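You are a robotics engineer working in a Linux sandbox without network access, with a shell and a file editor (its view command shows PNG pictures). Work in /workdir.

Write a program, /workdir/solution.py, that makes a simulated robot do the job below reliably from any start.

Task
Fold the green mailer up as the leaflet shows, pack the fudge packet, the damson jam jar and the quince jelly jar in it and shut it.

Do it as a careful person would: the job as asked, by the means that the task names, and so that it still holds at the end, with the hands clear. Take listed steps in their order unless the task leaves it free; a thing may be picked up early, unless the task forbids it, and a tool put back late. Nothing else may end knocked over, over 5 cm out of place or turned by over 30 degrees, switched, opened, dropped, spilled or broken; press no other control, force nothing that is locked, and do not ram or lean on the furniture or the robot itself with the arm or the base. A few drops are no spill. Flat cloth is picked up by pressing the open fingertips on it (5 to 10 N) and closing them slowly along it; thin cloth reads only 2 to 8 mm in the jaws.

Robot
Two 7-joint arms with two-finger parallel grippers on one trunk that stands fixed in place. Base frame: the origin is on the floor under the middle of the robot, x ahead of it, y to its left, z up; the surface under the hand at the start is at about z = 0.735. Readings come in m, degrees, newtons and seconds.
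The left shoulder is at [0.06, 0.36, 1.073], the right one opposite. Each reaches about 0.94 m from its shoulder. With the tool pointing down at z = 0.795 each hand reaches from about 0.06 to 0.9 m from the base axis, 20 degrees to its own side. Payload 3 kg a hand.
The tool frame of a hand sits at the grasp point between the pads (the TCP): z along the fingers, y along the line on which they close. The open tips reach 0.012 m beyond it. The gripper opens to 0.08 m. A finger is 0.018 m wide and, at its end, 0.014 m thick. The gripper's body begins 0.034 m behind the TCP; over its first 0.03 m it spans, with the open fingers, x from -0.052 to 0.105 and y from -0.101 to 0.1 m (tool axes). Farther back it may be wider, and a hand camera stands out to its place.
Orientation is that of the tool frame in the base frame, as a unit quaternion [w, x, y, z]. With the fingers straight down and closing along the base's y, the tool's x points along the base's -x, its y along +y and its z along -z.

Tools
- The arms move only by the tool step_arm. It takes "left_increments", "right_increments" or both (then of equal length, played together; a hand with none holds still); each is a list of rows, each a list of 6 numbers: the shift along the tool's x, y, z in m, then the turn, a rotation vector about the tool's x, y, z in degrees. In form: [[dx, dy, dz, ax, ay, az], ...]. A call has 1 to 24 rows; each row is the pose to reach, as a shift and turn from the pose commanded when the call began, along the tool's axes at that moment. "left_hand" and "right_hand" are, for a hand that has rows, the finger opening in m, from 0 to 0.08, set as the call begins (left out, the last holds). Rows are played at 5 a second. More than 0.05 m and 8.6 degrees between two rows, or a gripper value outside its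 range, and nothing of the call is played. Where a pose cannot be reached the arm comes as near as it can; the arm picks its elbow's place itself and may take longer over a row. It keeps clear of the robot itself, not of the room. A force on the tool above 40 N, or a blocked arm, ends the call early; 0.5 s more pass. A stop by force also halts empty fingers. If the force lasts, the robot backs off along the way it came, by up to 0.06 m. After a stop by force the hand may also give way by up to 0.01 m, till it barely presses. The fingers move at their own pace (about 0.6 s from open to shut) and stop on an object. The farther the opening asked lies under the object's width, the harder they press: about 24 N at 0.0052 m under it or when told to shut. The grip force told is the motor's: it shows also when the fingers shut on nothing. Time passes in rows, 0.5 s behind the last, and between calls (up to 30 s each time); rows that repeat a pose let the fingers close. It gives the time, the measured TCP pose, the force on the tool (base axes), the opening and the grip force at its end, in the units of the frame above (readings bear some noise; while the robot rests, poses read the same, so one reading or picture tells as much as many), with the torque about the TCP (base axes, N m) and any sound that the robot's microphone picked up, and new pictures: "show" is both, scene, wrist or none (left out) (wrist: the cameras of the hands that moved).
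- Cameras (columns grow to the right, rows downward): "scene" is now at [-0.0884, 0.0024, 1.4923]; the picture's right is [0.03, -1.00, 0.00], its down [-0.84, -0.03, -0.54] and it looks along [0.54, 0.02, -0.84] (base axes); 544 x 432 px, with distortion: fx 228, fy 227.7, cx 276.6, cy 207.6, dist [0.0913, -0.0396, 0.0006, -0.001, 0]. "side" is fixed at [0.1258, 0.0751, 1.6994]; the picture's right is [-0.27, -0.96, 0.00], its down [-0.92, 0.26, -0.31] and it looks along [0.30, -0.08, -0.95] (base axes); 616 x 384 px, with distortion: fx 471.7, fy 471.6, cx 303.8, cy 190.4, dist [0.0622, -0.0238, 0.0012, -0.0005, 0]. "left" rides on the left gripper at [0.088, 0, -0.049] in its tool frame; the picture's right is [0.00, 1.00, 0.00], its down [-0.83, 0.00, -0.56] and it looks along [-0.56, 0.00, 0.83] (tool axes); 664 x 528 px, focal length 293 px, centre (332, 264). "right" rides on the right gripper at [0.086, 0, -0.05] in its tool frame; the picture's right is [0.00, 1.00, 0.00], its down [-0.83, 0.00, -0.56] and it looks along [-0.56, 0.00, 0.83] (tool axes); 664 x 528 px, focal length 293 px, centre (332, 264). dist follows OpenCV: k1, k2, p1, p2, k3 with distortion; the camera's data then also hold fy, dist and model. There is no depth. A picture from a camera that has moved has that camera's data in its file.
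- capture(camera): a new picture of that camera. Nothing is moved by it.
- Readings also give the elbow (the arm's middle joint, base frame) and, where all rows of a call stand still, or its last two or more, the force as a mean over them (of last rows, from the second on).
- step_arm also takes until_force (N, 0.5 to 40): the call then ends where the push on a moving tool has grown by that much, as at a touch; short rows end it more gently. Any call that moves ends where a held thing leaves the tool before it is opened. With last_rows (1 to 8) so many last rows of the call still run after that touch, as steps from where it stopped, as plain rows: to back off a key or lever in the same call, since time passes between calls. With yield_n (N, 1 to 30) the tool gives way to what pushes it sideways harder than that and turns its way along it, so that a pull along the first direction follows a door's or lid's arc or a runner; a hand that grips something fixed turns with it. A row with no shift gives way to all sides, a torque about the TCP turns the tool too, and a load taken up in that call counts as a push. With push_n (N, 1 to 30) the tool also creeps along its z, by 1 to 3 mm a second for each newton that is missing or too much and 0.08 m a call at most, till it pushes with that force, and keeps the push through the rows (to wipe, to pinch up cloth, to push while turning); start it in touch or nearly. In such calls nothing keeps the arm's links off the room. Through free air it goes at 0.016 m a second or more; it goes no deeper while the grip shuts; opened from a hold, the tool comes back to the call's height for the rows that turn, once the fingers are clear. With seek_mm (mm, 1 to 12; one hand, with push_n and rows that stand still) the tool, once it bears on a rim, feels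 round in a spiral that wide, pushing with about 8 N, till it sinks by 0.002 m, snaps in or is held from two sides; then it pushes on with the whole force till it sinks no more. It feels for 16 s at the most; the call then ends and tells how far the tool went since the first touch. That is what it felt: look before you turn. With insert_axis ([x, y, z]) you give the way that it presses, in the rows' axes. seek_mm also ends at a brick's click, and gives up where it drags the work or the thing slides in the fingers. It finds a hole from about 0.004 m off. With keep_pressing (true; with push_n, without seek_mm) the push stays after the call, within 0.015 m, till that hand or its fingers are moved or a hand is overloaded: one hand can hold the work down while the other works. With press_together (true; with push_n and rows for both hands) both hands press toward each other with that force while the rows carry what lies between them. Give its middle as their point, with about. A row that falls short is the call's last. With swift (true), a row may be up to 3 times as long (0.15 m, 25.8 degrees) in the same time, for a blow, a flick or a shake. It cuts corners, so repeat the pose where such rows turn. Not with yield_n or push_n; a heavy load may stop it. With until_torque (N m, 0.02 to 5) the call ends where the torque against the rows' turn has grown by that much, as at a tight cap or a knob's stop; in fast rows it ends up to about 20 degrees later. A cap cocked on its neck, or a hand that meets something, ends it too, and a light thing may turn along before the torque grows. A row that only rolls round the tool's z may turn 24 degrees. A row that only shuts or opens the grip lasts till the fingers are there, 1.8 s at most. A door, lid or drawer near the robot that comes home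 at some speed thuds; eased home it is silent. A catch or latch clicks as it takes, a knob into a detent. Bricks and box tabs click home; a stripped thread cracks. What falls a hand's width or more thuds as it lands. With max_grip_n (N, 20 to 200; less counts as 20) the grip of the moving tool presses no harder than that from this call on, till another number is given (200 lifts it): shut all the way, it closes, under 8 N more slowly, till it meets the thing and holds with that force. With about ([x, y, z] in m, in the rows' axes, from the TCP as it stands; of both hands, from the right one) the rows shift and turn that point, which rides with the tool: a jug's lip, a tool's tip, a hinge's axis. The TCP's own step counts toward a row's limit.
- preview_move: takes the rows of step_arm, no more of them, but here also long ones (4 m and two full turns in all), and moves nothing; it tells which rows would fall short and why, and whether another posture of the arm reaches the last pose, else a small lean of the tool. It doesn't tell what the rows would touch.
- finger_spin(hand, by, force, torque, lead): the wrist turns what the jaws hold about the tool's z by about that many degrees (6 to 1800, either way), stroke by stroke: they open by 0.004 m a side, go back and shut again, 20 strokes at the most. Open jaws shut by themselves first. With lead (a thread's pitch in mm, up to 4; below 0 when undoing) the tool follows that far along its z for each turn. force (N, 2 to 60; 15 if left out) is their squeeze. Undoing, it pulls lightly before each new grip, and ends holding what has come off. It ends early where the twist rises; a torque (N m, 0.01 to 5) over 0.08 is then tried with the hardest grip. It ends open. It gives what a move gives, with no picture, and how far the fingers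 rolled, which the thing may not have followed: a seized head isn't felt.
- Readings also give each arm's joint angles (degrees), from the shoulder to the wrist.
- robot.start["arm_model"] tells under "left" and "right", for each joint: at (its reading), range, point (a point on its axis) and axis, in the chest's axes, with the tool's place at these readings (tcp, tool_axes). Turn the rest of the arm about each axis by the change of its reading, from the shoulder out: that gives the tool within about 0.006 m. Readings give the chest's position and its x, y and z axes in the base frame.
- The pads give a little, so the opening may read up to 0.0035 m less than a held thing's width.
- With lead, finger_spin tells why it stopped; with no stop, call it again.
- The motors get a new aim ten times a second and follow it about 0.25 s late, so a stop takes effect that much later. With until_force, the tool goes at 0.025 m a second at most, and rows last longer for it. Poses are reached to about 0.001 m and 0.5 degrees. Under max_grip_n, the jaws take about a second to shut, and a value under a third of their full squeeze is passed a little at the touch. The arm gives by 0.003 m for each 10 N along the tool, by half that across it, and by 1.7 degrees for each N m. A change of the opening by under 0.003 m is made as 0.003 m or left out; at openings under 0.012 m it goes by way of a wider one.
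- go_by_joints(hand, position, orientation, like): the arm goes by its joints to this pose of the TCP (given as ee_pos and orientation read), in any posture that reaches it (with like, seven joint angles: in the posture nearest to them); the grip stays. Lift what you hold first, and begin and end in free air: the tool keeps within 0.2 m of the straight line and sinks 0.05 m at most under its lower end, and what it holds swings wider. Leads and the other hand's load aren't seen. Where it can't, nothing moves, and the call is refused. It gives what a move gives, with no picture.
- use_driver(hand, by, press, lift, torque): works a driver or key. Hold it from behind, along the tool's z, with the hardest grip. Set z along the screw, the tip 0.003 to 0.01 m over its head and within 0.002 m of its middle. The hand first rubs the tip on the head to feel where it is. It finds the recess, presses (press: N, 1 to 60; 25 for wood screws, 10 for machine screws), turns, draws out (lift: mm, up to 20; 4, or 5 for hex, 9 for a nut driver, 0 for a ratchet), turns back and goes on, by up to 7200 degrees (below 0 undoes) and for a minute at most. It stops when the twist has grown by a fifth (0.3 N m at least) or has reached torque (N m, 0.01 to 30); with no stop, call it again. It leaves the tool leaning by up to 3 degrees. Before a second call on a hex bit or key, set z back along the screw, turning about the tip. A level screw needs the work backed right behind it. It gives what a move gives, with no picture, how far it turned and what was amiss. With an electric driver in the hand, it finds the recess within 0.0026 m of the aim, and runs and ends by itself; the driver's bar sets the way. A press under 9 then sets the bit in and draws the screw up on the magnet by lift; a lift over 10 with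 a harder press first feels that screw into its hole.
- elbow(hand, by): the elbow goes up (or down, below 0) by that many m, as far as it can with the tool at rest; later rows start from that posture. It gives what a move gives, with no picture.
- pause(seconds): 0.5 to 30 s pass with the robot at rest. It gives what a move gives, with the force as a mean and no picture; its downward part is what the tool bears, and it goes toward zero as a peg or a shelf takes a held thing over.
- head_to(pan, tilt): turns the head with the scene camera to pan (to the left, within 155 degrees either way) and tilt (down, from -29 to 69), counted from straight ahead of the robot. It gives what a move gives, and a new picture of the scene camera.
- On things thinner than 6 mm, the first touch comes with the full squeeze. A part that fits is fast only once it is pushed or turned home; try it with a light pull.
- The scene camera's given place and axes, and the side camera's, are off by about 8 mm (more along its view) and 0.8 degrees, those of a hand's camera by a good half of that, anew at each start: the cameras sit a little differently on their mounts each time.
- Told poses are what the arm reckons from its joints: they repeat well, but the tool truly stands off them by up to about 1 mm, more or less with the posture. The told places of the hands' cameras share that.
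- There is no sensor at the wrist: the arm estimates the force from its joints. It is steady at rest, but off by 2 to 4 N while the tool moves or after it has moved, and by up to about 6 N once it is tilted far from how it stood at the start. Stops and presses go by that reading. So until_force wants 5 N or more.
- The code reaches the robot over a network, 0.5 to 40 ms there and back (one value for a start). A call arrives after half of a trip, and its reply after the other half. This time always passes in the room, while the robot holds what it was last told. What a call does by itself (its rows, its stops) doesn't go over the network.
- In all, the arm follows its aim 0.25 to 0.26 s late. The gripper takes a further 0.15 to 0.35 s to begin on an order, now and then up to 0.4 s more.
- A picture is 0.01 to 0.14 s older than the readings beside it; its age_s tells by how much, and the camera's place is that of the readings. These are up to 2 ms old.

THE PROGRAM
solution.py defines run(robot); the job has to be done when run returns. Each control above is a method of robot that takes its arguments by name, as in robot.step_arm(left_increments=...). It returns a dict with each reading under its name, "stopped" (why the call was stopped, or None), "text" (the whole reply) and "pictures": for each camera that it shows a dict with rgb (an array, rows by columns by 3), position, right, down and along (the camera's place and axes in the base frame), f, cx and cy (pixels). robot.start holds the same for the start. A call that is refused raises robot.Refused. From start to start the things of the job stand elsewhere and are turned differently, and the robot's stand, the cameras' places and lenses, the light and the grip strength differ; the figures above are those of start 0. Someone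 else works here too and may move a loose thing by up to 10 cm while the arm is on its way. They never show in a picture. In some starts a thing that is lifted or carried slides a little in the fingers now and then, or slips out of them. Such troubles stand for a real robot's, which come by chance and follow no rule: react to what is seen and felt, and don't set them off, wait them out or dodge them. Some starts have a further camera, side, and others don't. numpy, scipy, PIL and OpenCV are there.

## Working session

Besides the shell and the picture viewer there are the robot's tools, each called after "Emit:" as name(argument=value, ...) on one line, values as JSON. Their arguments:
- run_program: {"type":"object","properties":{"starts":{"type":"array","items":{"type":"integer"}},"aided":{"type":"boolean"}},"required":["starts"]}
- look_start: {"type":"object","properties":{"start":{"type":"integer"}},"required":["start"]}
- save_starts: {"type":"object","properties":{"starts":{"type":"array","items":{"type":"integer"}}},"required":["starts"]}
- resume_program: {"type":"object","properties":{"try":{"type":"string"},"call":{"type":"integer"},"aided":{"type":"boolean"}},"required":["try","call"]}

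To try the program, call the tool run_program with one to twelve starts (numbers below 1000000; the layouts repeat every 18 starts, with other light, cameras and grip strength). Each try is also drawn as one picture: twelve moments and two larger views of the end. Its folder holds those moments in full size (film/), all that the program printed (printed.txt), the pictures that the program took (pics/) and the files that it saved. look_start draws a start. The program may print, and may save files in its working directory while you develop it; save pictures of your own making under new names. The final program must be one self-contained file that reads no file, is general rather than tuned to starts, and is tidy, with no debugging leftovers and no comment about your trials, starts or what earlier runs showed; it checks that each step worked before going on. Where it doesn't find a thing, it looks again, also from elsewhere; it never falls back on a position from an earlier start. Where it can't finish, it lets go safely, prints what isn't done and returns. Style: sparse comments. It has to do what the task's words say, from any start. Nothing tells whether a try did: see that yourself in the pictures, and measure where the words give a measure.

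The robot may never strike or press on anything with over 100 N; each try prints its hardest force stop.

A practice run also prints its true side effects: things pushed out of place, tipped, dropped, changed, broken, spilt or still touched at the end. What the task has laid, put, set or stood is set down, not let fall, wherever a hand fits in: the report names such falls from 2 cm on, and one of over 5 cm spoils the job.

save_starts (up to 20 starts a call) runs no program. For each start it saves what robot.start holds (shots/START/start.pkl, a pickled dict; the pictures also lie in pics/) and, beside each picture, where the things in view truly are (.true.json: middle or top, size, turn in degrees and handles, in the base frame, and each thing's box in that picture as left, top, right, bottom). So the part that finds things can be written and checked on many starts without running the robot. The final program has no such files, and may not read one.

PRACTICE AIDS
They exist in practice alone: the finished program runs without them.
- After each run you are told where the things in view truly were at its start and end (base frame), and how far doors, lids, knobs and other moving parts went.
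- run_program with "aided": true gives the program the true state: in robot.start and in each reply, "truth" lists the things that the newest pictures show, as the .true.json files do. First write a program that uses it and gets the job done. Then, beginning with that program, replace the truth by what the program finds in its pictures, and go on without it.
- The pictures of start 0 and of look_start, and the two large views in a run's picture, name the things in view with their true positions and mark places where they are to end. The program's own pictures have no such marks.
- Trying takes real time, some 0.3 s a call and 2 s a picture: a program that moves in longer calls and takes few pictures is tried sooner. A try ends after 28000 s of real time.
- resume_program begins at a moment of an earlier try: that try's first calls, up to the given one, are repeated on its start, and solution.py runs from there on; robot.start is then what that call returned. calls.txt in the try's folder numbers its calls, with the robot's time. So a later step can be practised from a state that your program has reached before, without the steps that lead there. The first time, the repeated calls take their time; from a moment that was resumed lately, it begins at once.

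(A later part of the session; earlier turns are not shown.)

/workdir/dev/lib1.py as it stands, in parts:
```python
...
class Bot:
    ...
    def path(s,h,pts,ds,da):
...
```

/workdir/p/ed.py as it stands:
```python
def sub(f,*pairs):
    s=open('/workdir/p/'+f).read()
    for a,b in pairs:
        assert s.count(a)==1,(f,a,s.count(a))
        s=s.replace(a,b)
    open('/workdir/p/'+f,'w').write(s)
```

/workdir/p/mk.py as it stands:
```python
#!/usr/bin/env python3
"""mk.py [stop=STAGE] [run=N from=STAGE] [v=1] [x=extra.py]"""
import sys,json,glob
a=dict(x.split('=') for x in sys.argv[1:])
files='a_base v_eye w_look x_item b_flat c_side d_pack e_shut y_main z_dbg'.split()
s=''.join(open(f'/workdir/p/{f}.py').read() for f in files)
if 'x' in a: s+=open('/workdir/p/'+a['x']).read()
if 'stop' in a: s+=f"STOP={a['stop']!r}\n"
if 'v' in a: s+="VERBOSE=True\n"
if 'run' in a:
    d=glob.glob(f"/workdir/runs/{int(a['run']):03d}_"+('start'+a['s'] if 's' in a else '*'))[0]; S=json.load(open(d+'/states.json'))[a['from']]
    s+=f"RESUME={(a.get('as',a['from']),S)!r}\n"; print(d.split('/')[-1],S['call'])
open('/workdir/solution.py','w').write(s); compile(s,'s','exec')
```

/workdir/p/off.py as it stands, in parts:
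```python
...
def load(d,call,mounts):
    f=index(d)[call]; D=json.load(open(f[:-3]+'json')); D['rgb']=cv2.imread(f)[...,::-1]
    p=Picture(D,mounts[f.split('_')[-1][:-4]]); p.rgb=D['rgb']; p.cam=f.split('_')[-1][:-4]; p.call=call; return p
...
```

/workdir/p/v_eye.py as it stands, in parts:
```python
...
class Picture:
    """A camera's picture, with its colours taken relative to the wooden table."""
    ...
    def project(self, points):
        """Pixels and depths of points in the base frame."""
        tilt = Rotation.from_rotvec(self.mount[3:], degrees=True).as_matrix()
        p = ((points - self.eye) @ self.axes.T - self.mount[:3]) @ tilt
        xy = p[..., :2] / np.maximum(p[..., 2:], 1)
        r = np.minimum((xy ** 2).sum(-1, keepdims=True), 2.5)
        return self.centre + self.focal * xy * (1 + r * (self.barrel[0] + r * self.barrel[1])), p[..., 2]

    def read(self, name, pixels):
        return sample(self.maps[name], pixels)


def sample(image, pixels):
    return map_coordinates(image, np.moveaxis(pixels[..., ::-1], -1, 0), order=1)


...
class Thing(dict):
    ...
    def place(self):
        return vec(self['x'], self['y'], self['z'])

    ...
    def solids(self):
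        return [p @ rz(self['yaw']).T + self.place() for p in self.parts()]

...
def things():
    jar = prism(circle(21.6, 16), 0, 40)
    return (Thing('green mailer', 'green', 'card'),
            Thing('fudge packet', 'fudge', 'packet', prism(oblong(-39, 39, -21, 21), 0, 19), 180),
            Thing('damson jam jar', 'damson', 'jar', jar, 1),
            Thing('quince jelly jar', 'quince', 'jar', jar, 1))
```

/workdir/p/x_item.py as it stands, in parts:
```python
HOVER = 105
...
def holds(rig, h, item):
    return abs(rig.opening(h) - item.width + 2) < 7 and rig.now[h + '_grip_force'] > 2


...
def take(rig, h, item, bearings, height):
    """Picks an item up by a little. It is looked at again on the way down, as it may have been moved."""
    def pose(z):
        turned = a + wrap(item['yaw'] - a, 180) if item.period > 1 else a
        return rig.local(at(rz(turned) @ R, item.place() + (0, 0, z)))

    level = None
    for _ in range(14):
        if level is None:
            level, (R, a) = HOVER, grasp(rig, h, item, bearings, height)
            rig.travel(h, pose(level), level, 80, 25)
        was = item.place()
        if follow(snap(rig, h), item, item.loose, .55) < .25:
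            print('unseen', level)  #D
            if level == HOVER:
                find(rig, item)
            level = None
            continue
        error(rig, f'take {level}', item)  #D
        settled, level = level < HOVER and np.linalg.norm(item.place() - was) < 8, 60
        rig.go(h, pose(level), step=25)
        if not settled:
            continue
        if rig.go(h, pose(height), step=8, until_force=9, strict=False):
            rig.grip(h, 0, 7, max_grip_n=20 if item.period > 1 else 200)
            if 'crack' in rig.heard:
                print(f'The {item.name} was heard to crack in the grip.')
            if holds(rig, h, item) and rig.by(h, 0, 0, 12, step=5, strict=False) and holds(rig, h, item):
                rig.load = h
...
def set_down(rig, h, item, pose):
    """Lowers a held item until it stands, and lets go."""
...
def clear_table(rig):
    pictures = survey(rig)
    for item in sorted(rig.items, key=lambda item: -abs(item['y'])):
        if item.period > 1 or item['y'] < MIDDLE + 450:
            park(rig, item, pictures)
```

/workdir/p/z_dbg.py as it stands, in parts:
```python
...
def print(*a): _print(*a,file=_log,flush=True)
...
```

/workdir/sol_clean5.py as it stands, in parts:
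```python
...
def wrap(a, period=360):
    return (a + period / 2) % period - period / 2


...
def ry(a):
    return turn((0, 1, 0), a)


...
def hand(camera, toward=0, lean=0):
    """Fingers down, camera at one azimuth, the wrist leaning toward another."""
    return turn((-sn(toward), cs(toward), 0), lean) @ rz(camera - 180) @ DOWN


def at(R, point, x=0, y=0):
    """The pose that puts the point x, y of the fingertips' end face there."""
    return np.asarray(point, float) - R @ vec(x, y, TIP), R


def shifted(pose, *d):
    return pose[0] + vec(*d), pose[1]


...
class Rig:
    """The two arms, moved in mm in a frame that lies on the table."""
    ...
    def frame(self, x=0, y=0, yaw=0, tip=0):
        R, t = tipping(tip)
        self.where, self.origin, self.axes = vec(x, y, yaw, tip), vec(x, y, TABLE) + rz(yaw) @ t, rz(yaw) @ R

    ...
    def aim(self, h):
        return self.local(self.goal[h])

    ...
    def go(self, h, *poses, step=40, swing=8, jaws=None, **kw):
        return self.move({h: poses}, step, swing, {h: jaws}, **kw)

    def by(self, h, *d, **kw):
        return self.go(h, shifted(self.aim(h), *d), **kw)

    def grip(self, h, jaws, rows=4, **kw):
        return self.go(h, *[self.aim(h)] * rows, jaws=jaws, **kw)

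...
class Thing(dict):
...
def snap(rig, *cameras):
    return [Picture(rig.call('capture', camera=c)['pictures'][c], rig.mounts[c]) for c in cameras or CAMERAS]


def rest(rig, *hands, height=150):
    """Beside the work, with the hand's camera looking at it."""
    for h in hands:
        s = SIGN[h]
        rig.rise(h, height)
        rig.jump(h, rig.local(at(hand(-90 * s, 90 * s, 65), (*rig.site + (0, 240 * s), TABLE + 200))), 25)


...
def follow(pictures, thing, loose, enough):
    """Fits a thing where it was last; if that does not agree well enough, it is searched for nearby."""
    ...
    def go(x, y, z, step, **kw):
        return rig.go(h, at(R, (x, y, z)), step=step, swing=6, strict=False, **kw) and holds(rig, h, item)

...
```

View /workdir/runs/191_start123/film.png

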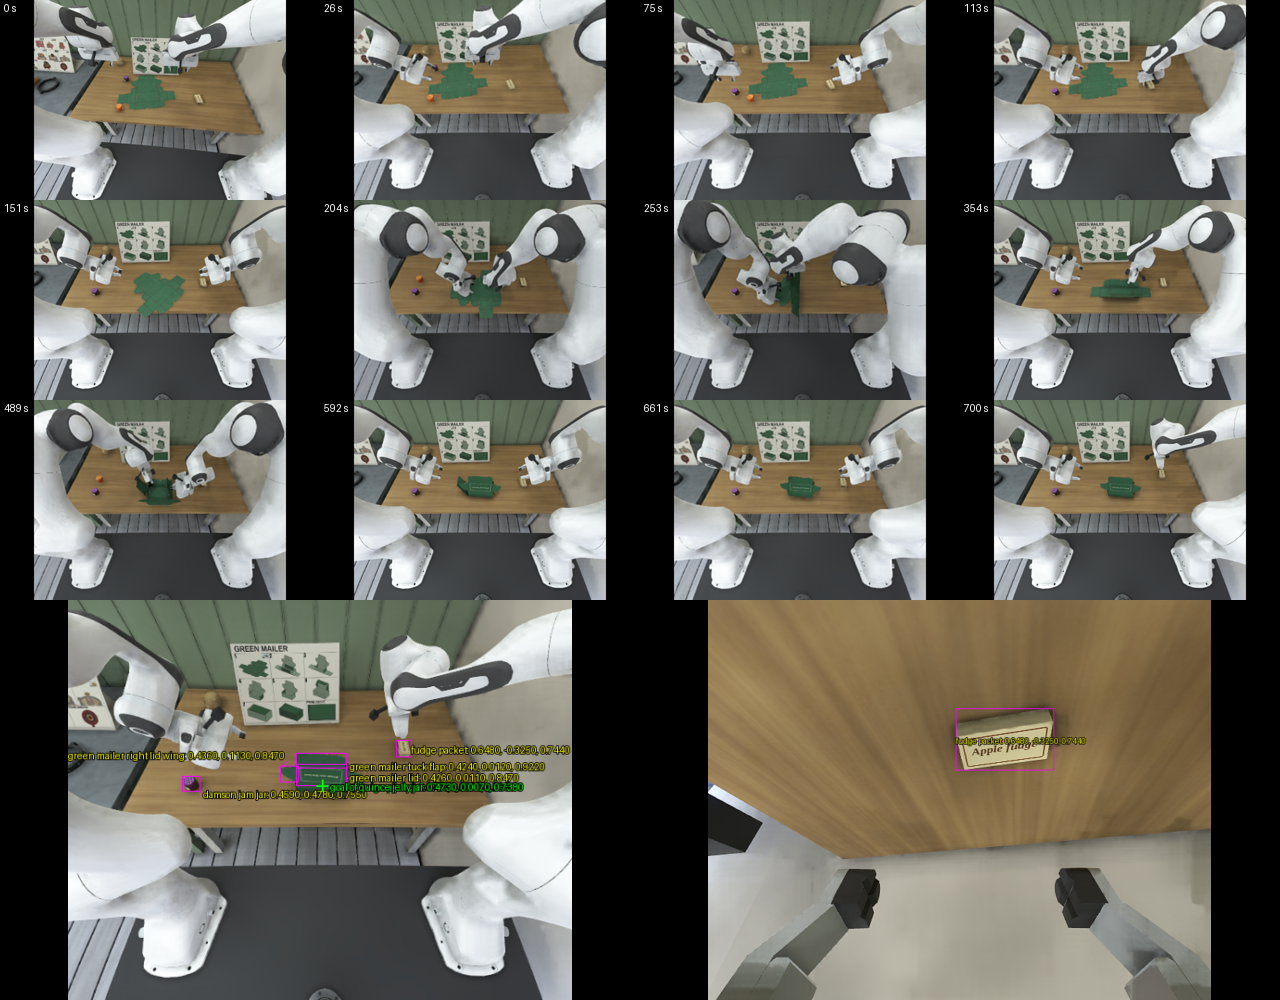

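```bash
cd /workdir/runs/191_start123/pics; python3 -c "
from PIL import Image
n=['388_right','390_right','400_right']
W=Image.new('RGB',(443*3,352))
for i,x in enumerate(n): W.paste(Image.open(x+'.png').convert('RGB').resize((443,352)),(443*i,0))
W.save('/workdir/dev/v123.png')"; cd /workdir/p; cat off.py | head -30; sed -n 1,125p v_eye.py | grep -v '^$' | sed -n 14,75p; grep -n "^def search" -A22 v_eye.py
```

```text
for _f in 'a_base v_eye w_look x_item b_flat c_side d_pack e_shut y_main z_dbg'.split(): exec(open(f'/workdir/p/{_f}.py').read())
import glob,time,os,sys
def rundir(n,s='*'): return glob.glob(f'/workdir/runs/{n:03d}_start{s}')[0]
def index(d):
    fs=sorted(glob.glob(d+'/pics/*.png'),key=lambda f:int(os.path.basename(f).split('_')[0])); cs=calls(d)
    return dict(zip(cs,fs[len(fs)-len(cs):]))
def calls(d): return sorted(map(int,json.load(open(d+'/truth.json'))))
def load(d,call,mounts):
    f=index(d)[call]; D=json.load(open(f[:-3]+'json')); D['rgb']=cv2.imread(f)[...,::-1]
    p=Picture(D,mounts[f.split('_')[-1][:-4]]); p.rgb=D['rgb']; p.cam=f.split('_')[-1][:-4]; p.call=call; return p
def settruth(d,cs):
    L=json.load(open(d+'/truth.json')); NEW.clear()
    for c in cs:
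        for x in L.get(str(c),()): k=x['name'].replace('green mailer ',''); TH[k]=NEW[k]=x
class R0:
    def __init__(s,d=None,stage=None):
        s.mounts={c:np.zeros(6) for c in CAMERAS}; s.box,*s.items=things()
        if stage:
            S=json.load(open(d+'/states.json'))[stage]
            for k,v in S['mounts'].items(): s.mounts[k][:]=v
            for t,v in zip((s.box,*s.items),S['things']): t.update(v)
def draw(p,*ts,up=1,reach=3):
    im=cv2.resize(np.ascontiguousarray(p.rgb[...,::-1]),None,fx=up,fy=up,interpolation=cv2.INTER_CUBIC)
    for t in ts:
        S=t.solids(); mix,n=outline(p,t)
        for u in p.project(mix@np.vstack(S))[0]: cv2.circle(im,tuple(np.int32((u+.5)*up)),1,(0,0,255),-1)
        _,mix,n,g,_,_=edges(p,t,reach); u=p.project(mix@np.vstack(S))[0]
        for u in u+n*(g-(u*n).sum(1))[:,None]: cv2.circle(im,tuple(np.int32((u+.5)*up)),1,(0,255,255),-1)
    return im
def sheet(ims,cols=3,w=500,out='/tmp/o.png'):
        other = 1 - ramp(green, .3, .42)
        self.maps = {'card': card * ramp(blue, .6, .4),
                     'green': ramp(green, .42, .56) * ramp(blue, .6, .4),
                     'wood': ramp(abs(green), .16, .08) * ramp(blue, .22, .12),
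                     'damson': ramp(blue, .3, .6) * ramp(green, .2, .1),
                     'quince': ramp(green, -.1, -.24) * ramp(blue, .3, .15),
                     'fudge': ramp(green + blue, .03, .23) * ramp(blue, .34, .24) * ramp(light, .05, .25) * other,
                     'jar': ramp(np.hypot(green / .32, blue / .4), .15, .9) * other,
                     'packet': ramp(green + blue, .02, .24) * other}
        for name in 'damson', 'quince', 'fudge', 'jar', 'packet':
            self.maps[name] = cv2.morphologyEx(self.maps[name], cv2.MORPH_CLOSE, np.ones((3, 3)))
    def project(self, points):
        """Pixels and depths of points in the base frame."""
        tilt = Rotation.from_rotvec(self.mount[3:], degrees=True).as_matrix()
        p = ((points - self.eye) @ self.axes.T - self.mount[:3]) @ tilt
        xy = p[..., :2] / np.maximum(p[..., 2:], 1)
        r = np.minimum((xy ** 2).sum(-1, keepdims=True), 2.5)
        return self.centre + self.focal * xy * (1 + r * (self.barrel[0] + r * self.barrel[1])), p[..., 2]
    def read(self, name, pixels):
        return sample(self.maps[name], pixels)
def sample(image, pixels):
    return map_coordinates(image, np.moveaxis(pixels[..., ::-1], -1, 0), order=1)
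def oblong(x0, x1, y0, y1):
    return (x0, y0), (x1, y0), (x1, y1), (x0, y1)
def prism(outline, low, high):
    return np.array([(x, y, z) for z in (low, high) for x, y in outline], float)
EAR = (87.4, 51), (132.5, 51), (132.5, 94), (105, 110), (87.4, 110)
OUTLINES = {'base': oblong(-90.8, 90.8, -49, 49), 'front': oblong(-87.4, 87.4, -112, -49),
            'back': oblong(-87.4, 87.4, 49, 112), 'lid': oblong(-79.6, 79.6, 112, 206.6),
            'flap': [(s * x, y) for s in (-1, 1) for x, y in ((74.5, 206.6), (74.5, 245), (69, 258), (56, 263))]}
for _end, _s in (('L', -1), ('R', 1)):
    for _name, _outline in (
            ('fear', [(x, -y) for x, y in EAR]), ('bear', EAR), ('out', oblong(90.8, 153.8, -50, 50)),
            ('top', oblong(153.8, 160.6, -49, 49)), ('in', ((160.6, -45), (221.9, -42.5), (221.9, 42.5), (160.6, 45))),
            ('wing', ((79.6, 115), (96, 117), (112, 126), (126, 141), (133, 157), (133, 181), (79.6, 199)))):
        OUTLINES[_name + _end] = [(_s * x, y) for x, y in _outline]
class Thing(dict):
    """A place, a heading and fold angles, with the convex solids that they arrange."""
    def __init__(self, name, colour, edge, solid=None, period=360):
        super().__init__(dict.fromkeys(('x', 'y', 'yaw', 'tipped', *HINGES), 0.0), z=TABLE)
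        self.name, self.colour, self.edge, self.solid, self.period = name, colour, edge, solid, period
        self.width = 0 if solid is None else np.ptp(solid[:, 1])
        self.loose = dict(x=20, y=20, yaw=20) if period > 10 else dict(x=20, y=20)
    def place(self):
        return vec(self['x'], self['y'], self['z'])
    def parts(self):
        if self.solid is not None:
            return [self.solid]
        Q, shift = tipping(self['back'] * self['tipped'])
        return [(prism(OUTLINES[k], -1.5, 1.5) @ R.T + t) @ Q.T + shift for k in OUTLINES for R, t in [panel(k, self)]]
    def solids(self):
        return [p @ rz(self['yaw']).T + self.place() for p in self.parts()]
    def spots(self):
        """Points that should show the thing's colour and, round an item, points that should not."""
        inside = np.vstack([(p[len(p) // 2:] - p[len(p) // 2:].mean(0)) * k + p[len(p) // 2:].mean(0)
                            for p in self.parts() for k in ((.7,) if self.solid is None else (.2, .5, .8))])
        if self.solid is None:
            return inside, np.full(len(inside), 1 / len(inside))
        around = prism(circle(62, 12), 0, 0)[:12]
        return np.vstack([inside, around]), np.r_[np.full(len(inside), 1 / len(inside)), np.full(12, -1 / 12)]
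def circle(radius, n):
    return [(radius * cs(a), radius * sn(a)) for a in np.arange(n) * 360 / n]
102:def search(pictures, thing, xs, ys, yaws):
103-    """Puts the thing where its colour is on a grid of places, and tells how well that agrees (1 at best)."""
104-    spots, weights = thing.spots()
105-    grid = np.stack(np.meshgrid(xs, ys, thing['z']), -1).reshape(-1, 1, 3)
106-    best = -1
107-    for yaw in yaws:
108-        points = grid + spots @ rz(yaw).T
109-        seen, known = 0, .3
110-        for picture in pictures:
111-            pixels = picture.project(points)[0]
112-            own = picture.read(thing.colour, pixels)
113-            seen, known = seen + own, known + np.maximum(own, picture.read('wood', pixels))
114-        score = seen / np.maximum(known, 1) @ weights
115-        if score.max() > best:
116-            best = score.max()
117-            thing['x'], thing['y'], _ = grid[score.argmax(), 0]
118-            thing['yaw'] = yaw
119-    return best
120-
121-
122-def outline(picture, thing):
123-    """Points on the expected silhouette, as blends of the solids' corners, and their outward normals."""
124-    solids = thing.solids()
```

View /workdir/dev/v123.png

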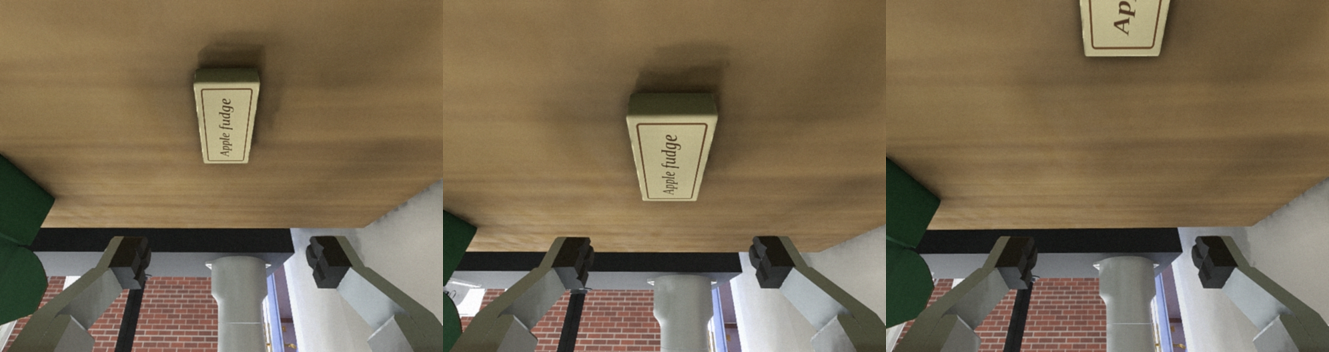

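```bash
cd /workdir/p; cat > /tmp/e.py <<'E'
import sys; sys.path.insert(0,'/workdir/p')
from ed import sub
sub('v_eye.py',
('''        return sample(self.maps[name], pixels)
''','''        return sample(self.maps[name], pixels)

    def frames(self, thing):
        pixels = self.project(np.vstack(thing.solids()))[0]
        return (pixels > 8).all() and (pixels + 8 < self.maps['wood'].shape[::-1]).all()
'''))
sub('x_item.py',
('''        was = item.place()
        if follow(snap(rig, h), item, item.loose, .55) < .25:
''','''        was, heading, pictures = item.place(), item['yaw'], snap(rig, h)
        if follow(pictures, item, item.loose, .55) < .25:
'''),
('''        settled, level = level < HOVER and np.linalg.norm(item.place() - was) < 8, 60
''','''        # A cut-off item does not show its heading, and a long way or a wide turn has to be planned anew.
        whole, moved = pictures[0].frames(item), np.linalg.norm(item.place() - was)
        if not whole:
            item['yaw'] = heading
        if not whole or moved > 45 or abs(wrap(item['yaw'] - heading, 180)) > 20:
            print('replan', whole, round(moved))  #D
            level = None
            continue
        settled, level = level < HOVER and moved < 8, 60
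'''),
('for _ in range(14):','for _ in range(18):'))
E
python3 /tmp/e.py; cat > /tmp/t.py <<'E'
exec(open('/workdir/p/off.py').read())
def pic(f):
    D=json.load(open(f+'.json')); D['rgb']=cv2.imread(f+'.png')[...,::-1]; return D
D=pic('/workdir/runs/191_start123/pics/400_right'); p=Picture(D,np.zeros(6)); it=things()[1]; it.update(x=557,y=-320,yaw=0)
q=follow([p],it,it.loose,.55); sys.stdout.write(f"q{q:.2f} {it['x']:.0f} {it['y']:.0f} {it['yaw']:.0f} whole {p.frames(it)} {p.maps['wood'].shape}\n")
cam=np.array([[0,1,0],[-.83,0,-.56],[-.56,0,.83]])
for name,R in dict(a18=hand(180,0,18),a33=hand(180,0,33),b20=hand(0,0,20),b22=hand(0,0,22)).items():
  for z in 105,60:
    for it in things()[1:3]:
        it.update(x=500,y=0,yaw=0); t,Q=at(R,it.place()+(0,0,z)); ax=cam@Q.T
        p=Picture({**D,'position':(t+Q@(87,0,-50))/1000,'right':ax[0],'down':ax[1],'along':ax[2]},np.zeros(6)); u=p.project(np.vstack(it.solids()))[0]
        sys.stdout.write(f"{name} {z} {it.name[:3]} rows {u[:,1].min():.0f}..{u[:,1].max():.0f} {p.frames(it)} | ")
  sys.stdout.write('\n')
E
cd /tmp && python3 t.py; cd /workdir/p; cat > xl.py <<'E'
def run(robot):
    rig=Rig(robot); clear_table(rig); item=rig.items[0]; h='right'
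    R=take(rig,h,item,(hand(180,0,18),hand(180,0,33)),5); spot=(648,-325)
    rig.go(h,at(R,(*spot,17)),step=16,swing=6); set_down(rig,h,item,at(R,(*spot,5))); rig.grip(h,70); rest(rig,h)
    rig.frame(477,7,85)
    for stale in (557,-320),(648,-245),(720,-325):
        item.update(x=stale[0],y=stale[1],yaw=0); print('STALE',stale)
        R=take(rig,h,item,[hand(0,0,20)],5); P=rig.aim(h); say(rig,'taken',h)
        if stale[0]==720:
            Q=ry(6)@hand(-90,-90,20)
            _print(rig.by(h,0,0,35,step=8,strict=False),rig.go(h,at(Q,(-230,-15,52)),step=16,swing=6,strict=False),holds(rig,h,item)); say(rig,'side',h)
            rig.go(h,at(Q,(-230,-15,17)),step=8); set_down(rig,h,item,at(Q,(-230,-15,6)))
        else: set_down(rig,h,item,shifted(P,0,0,-12))
        rig.grip(h,70); rest(rig,h)
    _print('ok',ROOM)
E
./mk.py x=xl.py
```

```text
q0.88 651 -327 180 whole False (528, 664)
a18 105 fud rows 219..341 True | a18 105 dam rows 245..334 True | a18 60 fud rows 231..387 True | a18 60 dam rows 264..387 True | 
a33 105 fud rows 259..381 True | a33 105 dam rows 284..366 True | a33 60 fud rows 259..420 True | a33 60 dam rows 291..406 True | 
b20 105 fud rows 106..249 True | b20 105 dam rows 142..259 True | b20 60 fud rows 168..315 True | b20 60 dam rows 205..340 True | 
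b22 105 fud rows 99..244 True | b22 105 dam rows 136..255 True | b22 60 fud rows 165..311 True | b22 60 dam rows 202..338 True | 
```

```bash
cd /workdir && ls && ls p && cat p/xl.py && ls runs | tail -5
```

```text
dev
p
pics
runs
shots
sol_155.py
sol_clean1.py
sol_clean2.py
sol_clean3.py
sol_clean4.py
sol_clean5.py
solution.py
start0
a_base.py
b_flat.py
c_side.py
d_pack.py
dry.py
e_shut.py
ed.py
ex.sh
fin.py
log.txt
mk.py
off.py
sm.sh
t1.py
t10.py
t2.py
t3.py
t4.py
t5.py
t6.py
t7.py
t8.py
t9.py
v_eye.py
w_look.py
x1.py
x2.py
x3.py
x4.py
x9.py
x_item.py
xa.py
xb.py
xc.py
xd.py
xe0.py
xf.py
xg.py
xh.py
xi.py
xl.py
xl1.py
xl2.py
xl3.py
xtmp.py
y_main.py
z_dbg.py
def run(robot):
    rig=Rig(robot); clear_table(rig); item=rig.items[0]; h='right'
    R=take(rig,h,item,(hand(180,0,18),hand(180,0,33)),5); spot=(648,-325)
    rig.go(h,at(R,(*spot,17)),step=16,swing=6); set_down(rig,h,item,at(R,(*spot,5))); rig.grip(h,70); rest(rig,h)
    rig.frame(477,7,85)
    for stale in (557,-320),(648,-245),(720,-325):
        item.update(x=stale[0],y=stale[1],yaw=0); print('STALE',stale)
        R=take(rig,h,item,[hand(0,0,20)],5); P=rig.aim(h); say(rig,'taken',h)
        if stale[0]==720:
            Q=ry(6)@hand(-90,-90,20)
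            _print(rig.by(h,0,0,35,step=8,strict=False),rig.go(h,at(Q,(-230,-15,52)),step=16,swing=6,strict=False),holds(rig,h,item)); say(rig,'side',h)
            rig.go(h,at(Q,(-230,-15,17)),step=8); set_down(rig,h,item,at(Q,(-230,-15,6)))
        else: set_down(rig,h,item,shifted(P,0,0,-12))
        rig.grip(h,70); rest(rig,h)
    _print('ok',ROOM)
191_start129
191_start130
191_start131
191_start132
191_start133
```

```bash
cd /workdir && cat p/x_item.py
```

```text
HOVER = 105


def release(rig, h, jaws):
    """Opens the jaws, and only then lifts the limit on their force."""
    rig.grip(h, jaws)
    rig.grip(h, None, 1, max_grip_n=200)


def holds(rig, h, item):
    return abs(rig.opening(h) - item.width + 2) < 7 and rig.now[h + '_grip_force'] > 2


def grasp(rig, h, item, bearings, height):
    """The handiest bearing for an item, and the turn from it that its shape, its neighbours and the arm ask for."""
    parts = np.vstack([BULK, (0, 47, TIP), (0, -47, TIP)])

    def cost(R, a):
        p, Q = at(rz(a) @ R, item.place() + (0, 0, height))
        low = [b[:2] for b in parts @ Q.T + p if b[2] < TABLE + 48]
        room = min([45, *(np.linalg.norm(b - other.place()[:2]) for b in low for other in rig.items if other is not item)])
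        return 30 * (45 - room) + abs(a) + max(rig.posture(h, (p + (0, 0, z), Q), 25)[0] for z in (0, HOVER - height))

    turns = wrap(item['yaw'] + vec(0, 180)) if item.period > 1 else (0, -45, 45, -90, 90)
    least, i, a = min((cost(R, a) + 30 * i, i, a) for i, R in enumerate(bearings) for a in turns)
    if least == np.inf:
        raise Trouble(f'the {item.name} is out of reach')
    return bearings[i], a


def take(rig, h, item, bearings, height):
    """Picks an item up by a little. It is looked at again on the way down, as it may have been moved."""
    def pose(z):
        turned = a + wrap(item['yaw'] - a, 180) if item.period > 1 else a
        return rig.local(at(rz(turned) @ R, item.place() + (0, 0, z)))

    level = None
    for _ in range(18):
        if level is None:
            level, (R, a) = HOVER, grasp(rig, h, item, bearings, height)
            rig.travel(h, pose(level), level, 80, 25)
        was, heading, pictures = item.place(), item['yaw'], snap(rig, h)
        if follow(pictures, item, item.loose, .55) < .25:
            print('unseen', level)  #D
            if level == HOVER:
                find(rig, item)
            level = None
            continue
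        error(rig, f'take {level}', item)  #D
        # A cut-off item does not show its heading, and a long way or a wide turn has to be planned anew.
        whole, moved = pictures[0].frames(item), np.linalg.norm(item.place() - was)
        if not whole:
            item['yaw'] = heading
        if not whole or moved > 45 or abs(wrap(item['yaw'] - heading, 180)) > 20:
            print('replan', whole, round(moved))  #D
            level = None
            continue
        settled, level = level < HOVER and moved < 8, 60
        rig.go(h, pose(level), step=25)
        if not settled:
            continue
        if rig.go(h, pose(height), step=8, until_force=9, strict=False):
            rig.grip(h, 0, 7, max_grip_n=20 if item.period > 1 else 200)
            if 'crack' in rig.heard:
                print(f'The {item.name} was heard to crack in the grip.')
            if holds(rig, h, item) and rig.by(h, 0, 0, 12, step=5, strict=False) and holds(rig, h, item):
                rig.load = h
                return R
        say(rig, 'missed', h)  #D
        release(rig, h, 80)
        level = None
    raise Trouble(f'the {item.name} could not be picked up')


def set_down(rig, h, item, pose):
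    """Lowers a held item until it stands, and lets go."""
    rig.go(h, pose, step=5, until_force=9, strict=False)
    held = holds(rig, h, item)
    release(rig, h, item.width + 5)
    rig.load = None
    return held


def park(rig, item, pictures):
    """Stands an item aside, out of the way of the blank and the hands."""
    h = HANDS[int(item['y'] < rig.box['y'])]
    others = [other.place()[:2] for other in rig.items if other is not item]
    near, out, height = (560, 330, 5) if item.period > 1 else (380, 470, 12)
    ring = np.array(circle(55, 12))
    spots = [vec(x, MIDDLE + SIGN[h] * y) for x in range(near, 641, 20) for y in (out, out + 30, out + 60)]
    spots = [p for p in spots if all(np.linalg.norm(p - o) > 105 for o in others)
             and (bare(pictures, p + ring) | (np.linalg.norm(p + ring - item.place()[:2], axis=1) < 60)).all()]
    if not spots:
        raise Trouble(f'there is no room to stand the {item.name} aside')
    spot = min(spots, key=lambda p: np.linalg.norm(p - item.place()[:2]) + abs(p[0] - 460) + 2 * abs(p[1]))
    for _ in range(4):
        R = take(rig, h, item, (hand(180, 0, 18), hand(180, 0, 33)), height)
        way = np.linspace(item.place()[:2], spot, 20)
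        lift = 47 if min(np.linalg.norm(way - o, axis=1).min() for o in others) < 85 else 12
        rig.by(h, 0, 0, lift - 12, step=12, strict=False)
        if rig.go(h, at(R, (*spot, height + lift)), at(R, (*spot, height + 10)), step=16, swing=6, strict=False) \
                and set_down(rig, h, item, at(R, (*spot, height))):
            item.update(x=spot[0], y=spot[1], yaw=0)
            rig.grip(h, 70, 2)
            return rest(rig, h)
        say(rig, 'lost', h)  #D
        item['x'], item['y'] = rig.pose(h)[0][:2]
        if holds(rig, h, item):
            set_down(rig, h, item, at(rig.pose(h)[1], (item['x'], item['y'], height)))
        release(rig, h, 80)
    raise Trouble(f'the {item.name} could not be stood aside')


def clear_table(rig):
    pictures = survey(rig)
    for item in sorted(rig.items, key=lambda item: -abs(item['y'])):
        if item.period > 1 or item['y'] < MIDDLE + 450:
            park(rig, item, pictures)
```

Emit:
run_program(starts=[123], aided=true)

```text
start 123: the program ran to its end; ended at 252 s after 151 calls; force stops 0; side effects: none; picture: runs/192_start123/film.png
truly, at the start (base frame, m): green mailer middle [0.531, 0.182, 0.736], turned -79.0 degrees; fudge packet middle [0.539, -0.218, 0.744], turned 15.0 degrees; green mailer inside top [0.535, 0.183, 0.738], turned -79.0 degrees; damson jam jar middle [0.704, 0.391, 0.755], turned -158.0 degrees; quince jelly jar middle [0.403, 0.358, 0.755], turned 46.0 degrees; green mailer right inner wall middle [0.566, -0.006, 0.736], turned to -0.0 degrees (shut 90.0, open 0.0); green mailer right wall top middle [0.559, 0.027, 0.736], turned to -0.0 degrees (shut 90.0, open 0.0); green mailer right outer wall middle [0.553, 0.061, 0.736], turned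 to -0.0 degrees (shut 90.0, open 0.0); green mailer left inner wall middle [0.496, 0.37, 0.736], turned to -0.0 degrees (shut 90.0, open 0.0); green mailer right front ear middle [0.473, 0.06, 0.736], turned to -0.0 degrees (shut 90.0, open 0.0); green mailer left wall top middle [0.502, 0.337, 0.736], turned to -0.0 degrees (shut 90.0, open 0.0); green mailer left outer wall middle [0.508, 0.302, 0.736], turned to -0.0 degrees (shut 90.0, open 0.0); green mailer right back ear middle [0.628, 0.089, 0.736], turned to 0.0 degrees (shut 90.0, open 0.0); green mailer left back ear middle [0.588, 0.303, 0.736], turned to 0.0 degrees (shut 90.0, open 0.0); green mailer left lid wing middle [0.668, 0.312, 0.736], turned to 0.0 degrees (shut 90.0, open 0.0); green mailer left front ear middle [0.433, 0.274, 0.736], turned to -0.0 degrees (shut 90.0, open 0.0)
truly, at the end (base frame, m): green mailer middle [0.531, 0.182, 0.736], turned -79.0 degrees; fudge packet middle [0.476, -0.223, 0.744], turned -5.0 degrees; green mailer inside top [0.535, 0.183, 0.738], turned -79.0 degrees; damson jam jar middle [0.458, 0.478, 0.755], turned -157.0 degrees; quince jelly jar middle [0.579, 0.48, 0.755], turned 47.0 degrees; green mailer left front ear middle [0.433, 0.274, 0.736], turned to -0.0 degrees (shut 90.0, open 0.0); green mailer left outer wall middle [0.508, 0.302, 0.736], turned to -0.0 degrees (shut 90.0, open 0.0); green mailer left wall top middle [0.502, 0.337, 0.736], turned to -0.0 degrees (shut 90.0, open 0.0); green mailer front wall middle [0.452, 0.167, 0.736], turned to 0.0 degrees (shut 90.0, open 0.0); green mailer left inner wall middle [0.496, 0.37, 0.736], turned to -0.0 degrees (shut 90.0, open 0.0); green mailer left back ear middle [0.588, 0.303, 0.736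], turned to 0.0 degrees (shut 90.0, open 0.0); green mailer back wall middle [0.61, 0.197, 0.736], turned to -0.0 degrees (shut 90.0, open 0.0); green mailer right front ear middle [0.473, 0.06, 0.736], turned to -0.0 degrees (shut 90.0, open 0.0); green mailer left lid wing middle [0.668, 0.312, 0.736], turned to 0.0 degrees (shut 90.0, open 0.0); green mailer right outer wall middle [0.553, 0.061, 0.736], turned to -0.0 degrees (shut 90.0, open 0.0); green mailer lid middle [0.687, 0.211, 0.736], turned to -0.0 degrees (shut 90.0, open 0.0)
truly, parts that move: green mailer right inner wall turns from 90 (shut) to 0 (open) degrees: -0 at the start, -0 to -0 on the way, -0 at the end; green mailer right wall top turns from 90 (shut) to 0 (open) degrees: -0 at the start, -0 to -0 on the way, -0 at the end; green mailer right outer wall turns from 90 (shut) to 0 (open) degrees: -0 at the start, -0 to -0 on the way, -0 at the end; green mailer left inner wall turns from 90 (shut) to 0 (open) degrees: -0 at the start, -0 to -0 on the way, -0 at the end; green mailer right front ear turns from 90 (shut) to 0 (open) degrees: -0 at the start, -0 to -0 on the way, -0 at the end; green mailer left wall top turns from 90 (shut) to 0 (open) degrees: -0 at the start, -0 to -0 on the way, -0 at the end; green mailer left outer wall turns from 90 (shut) to 0 (open) degrees: -0 at the start, -0 to -0 on the way, -0 at the end; green mailer right back ear turns from 90 (shut) to 0 (open) degrees: 0 at the start, 0 to 0 on the way, 0 at the end
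True True True
ok [69, 140]
```

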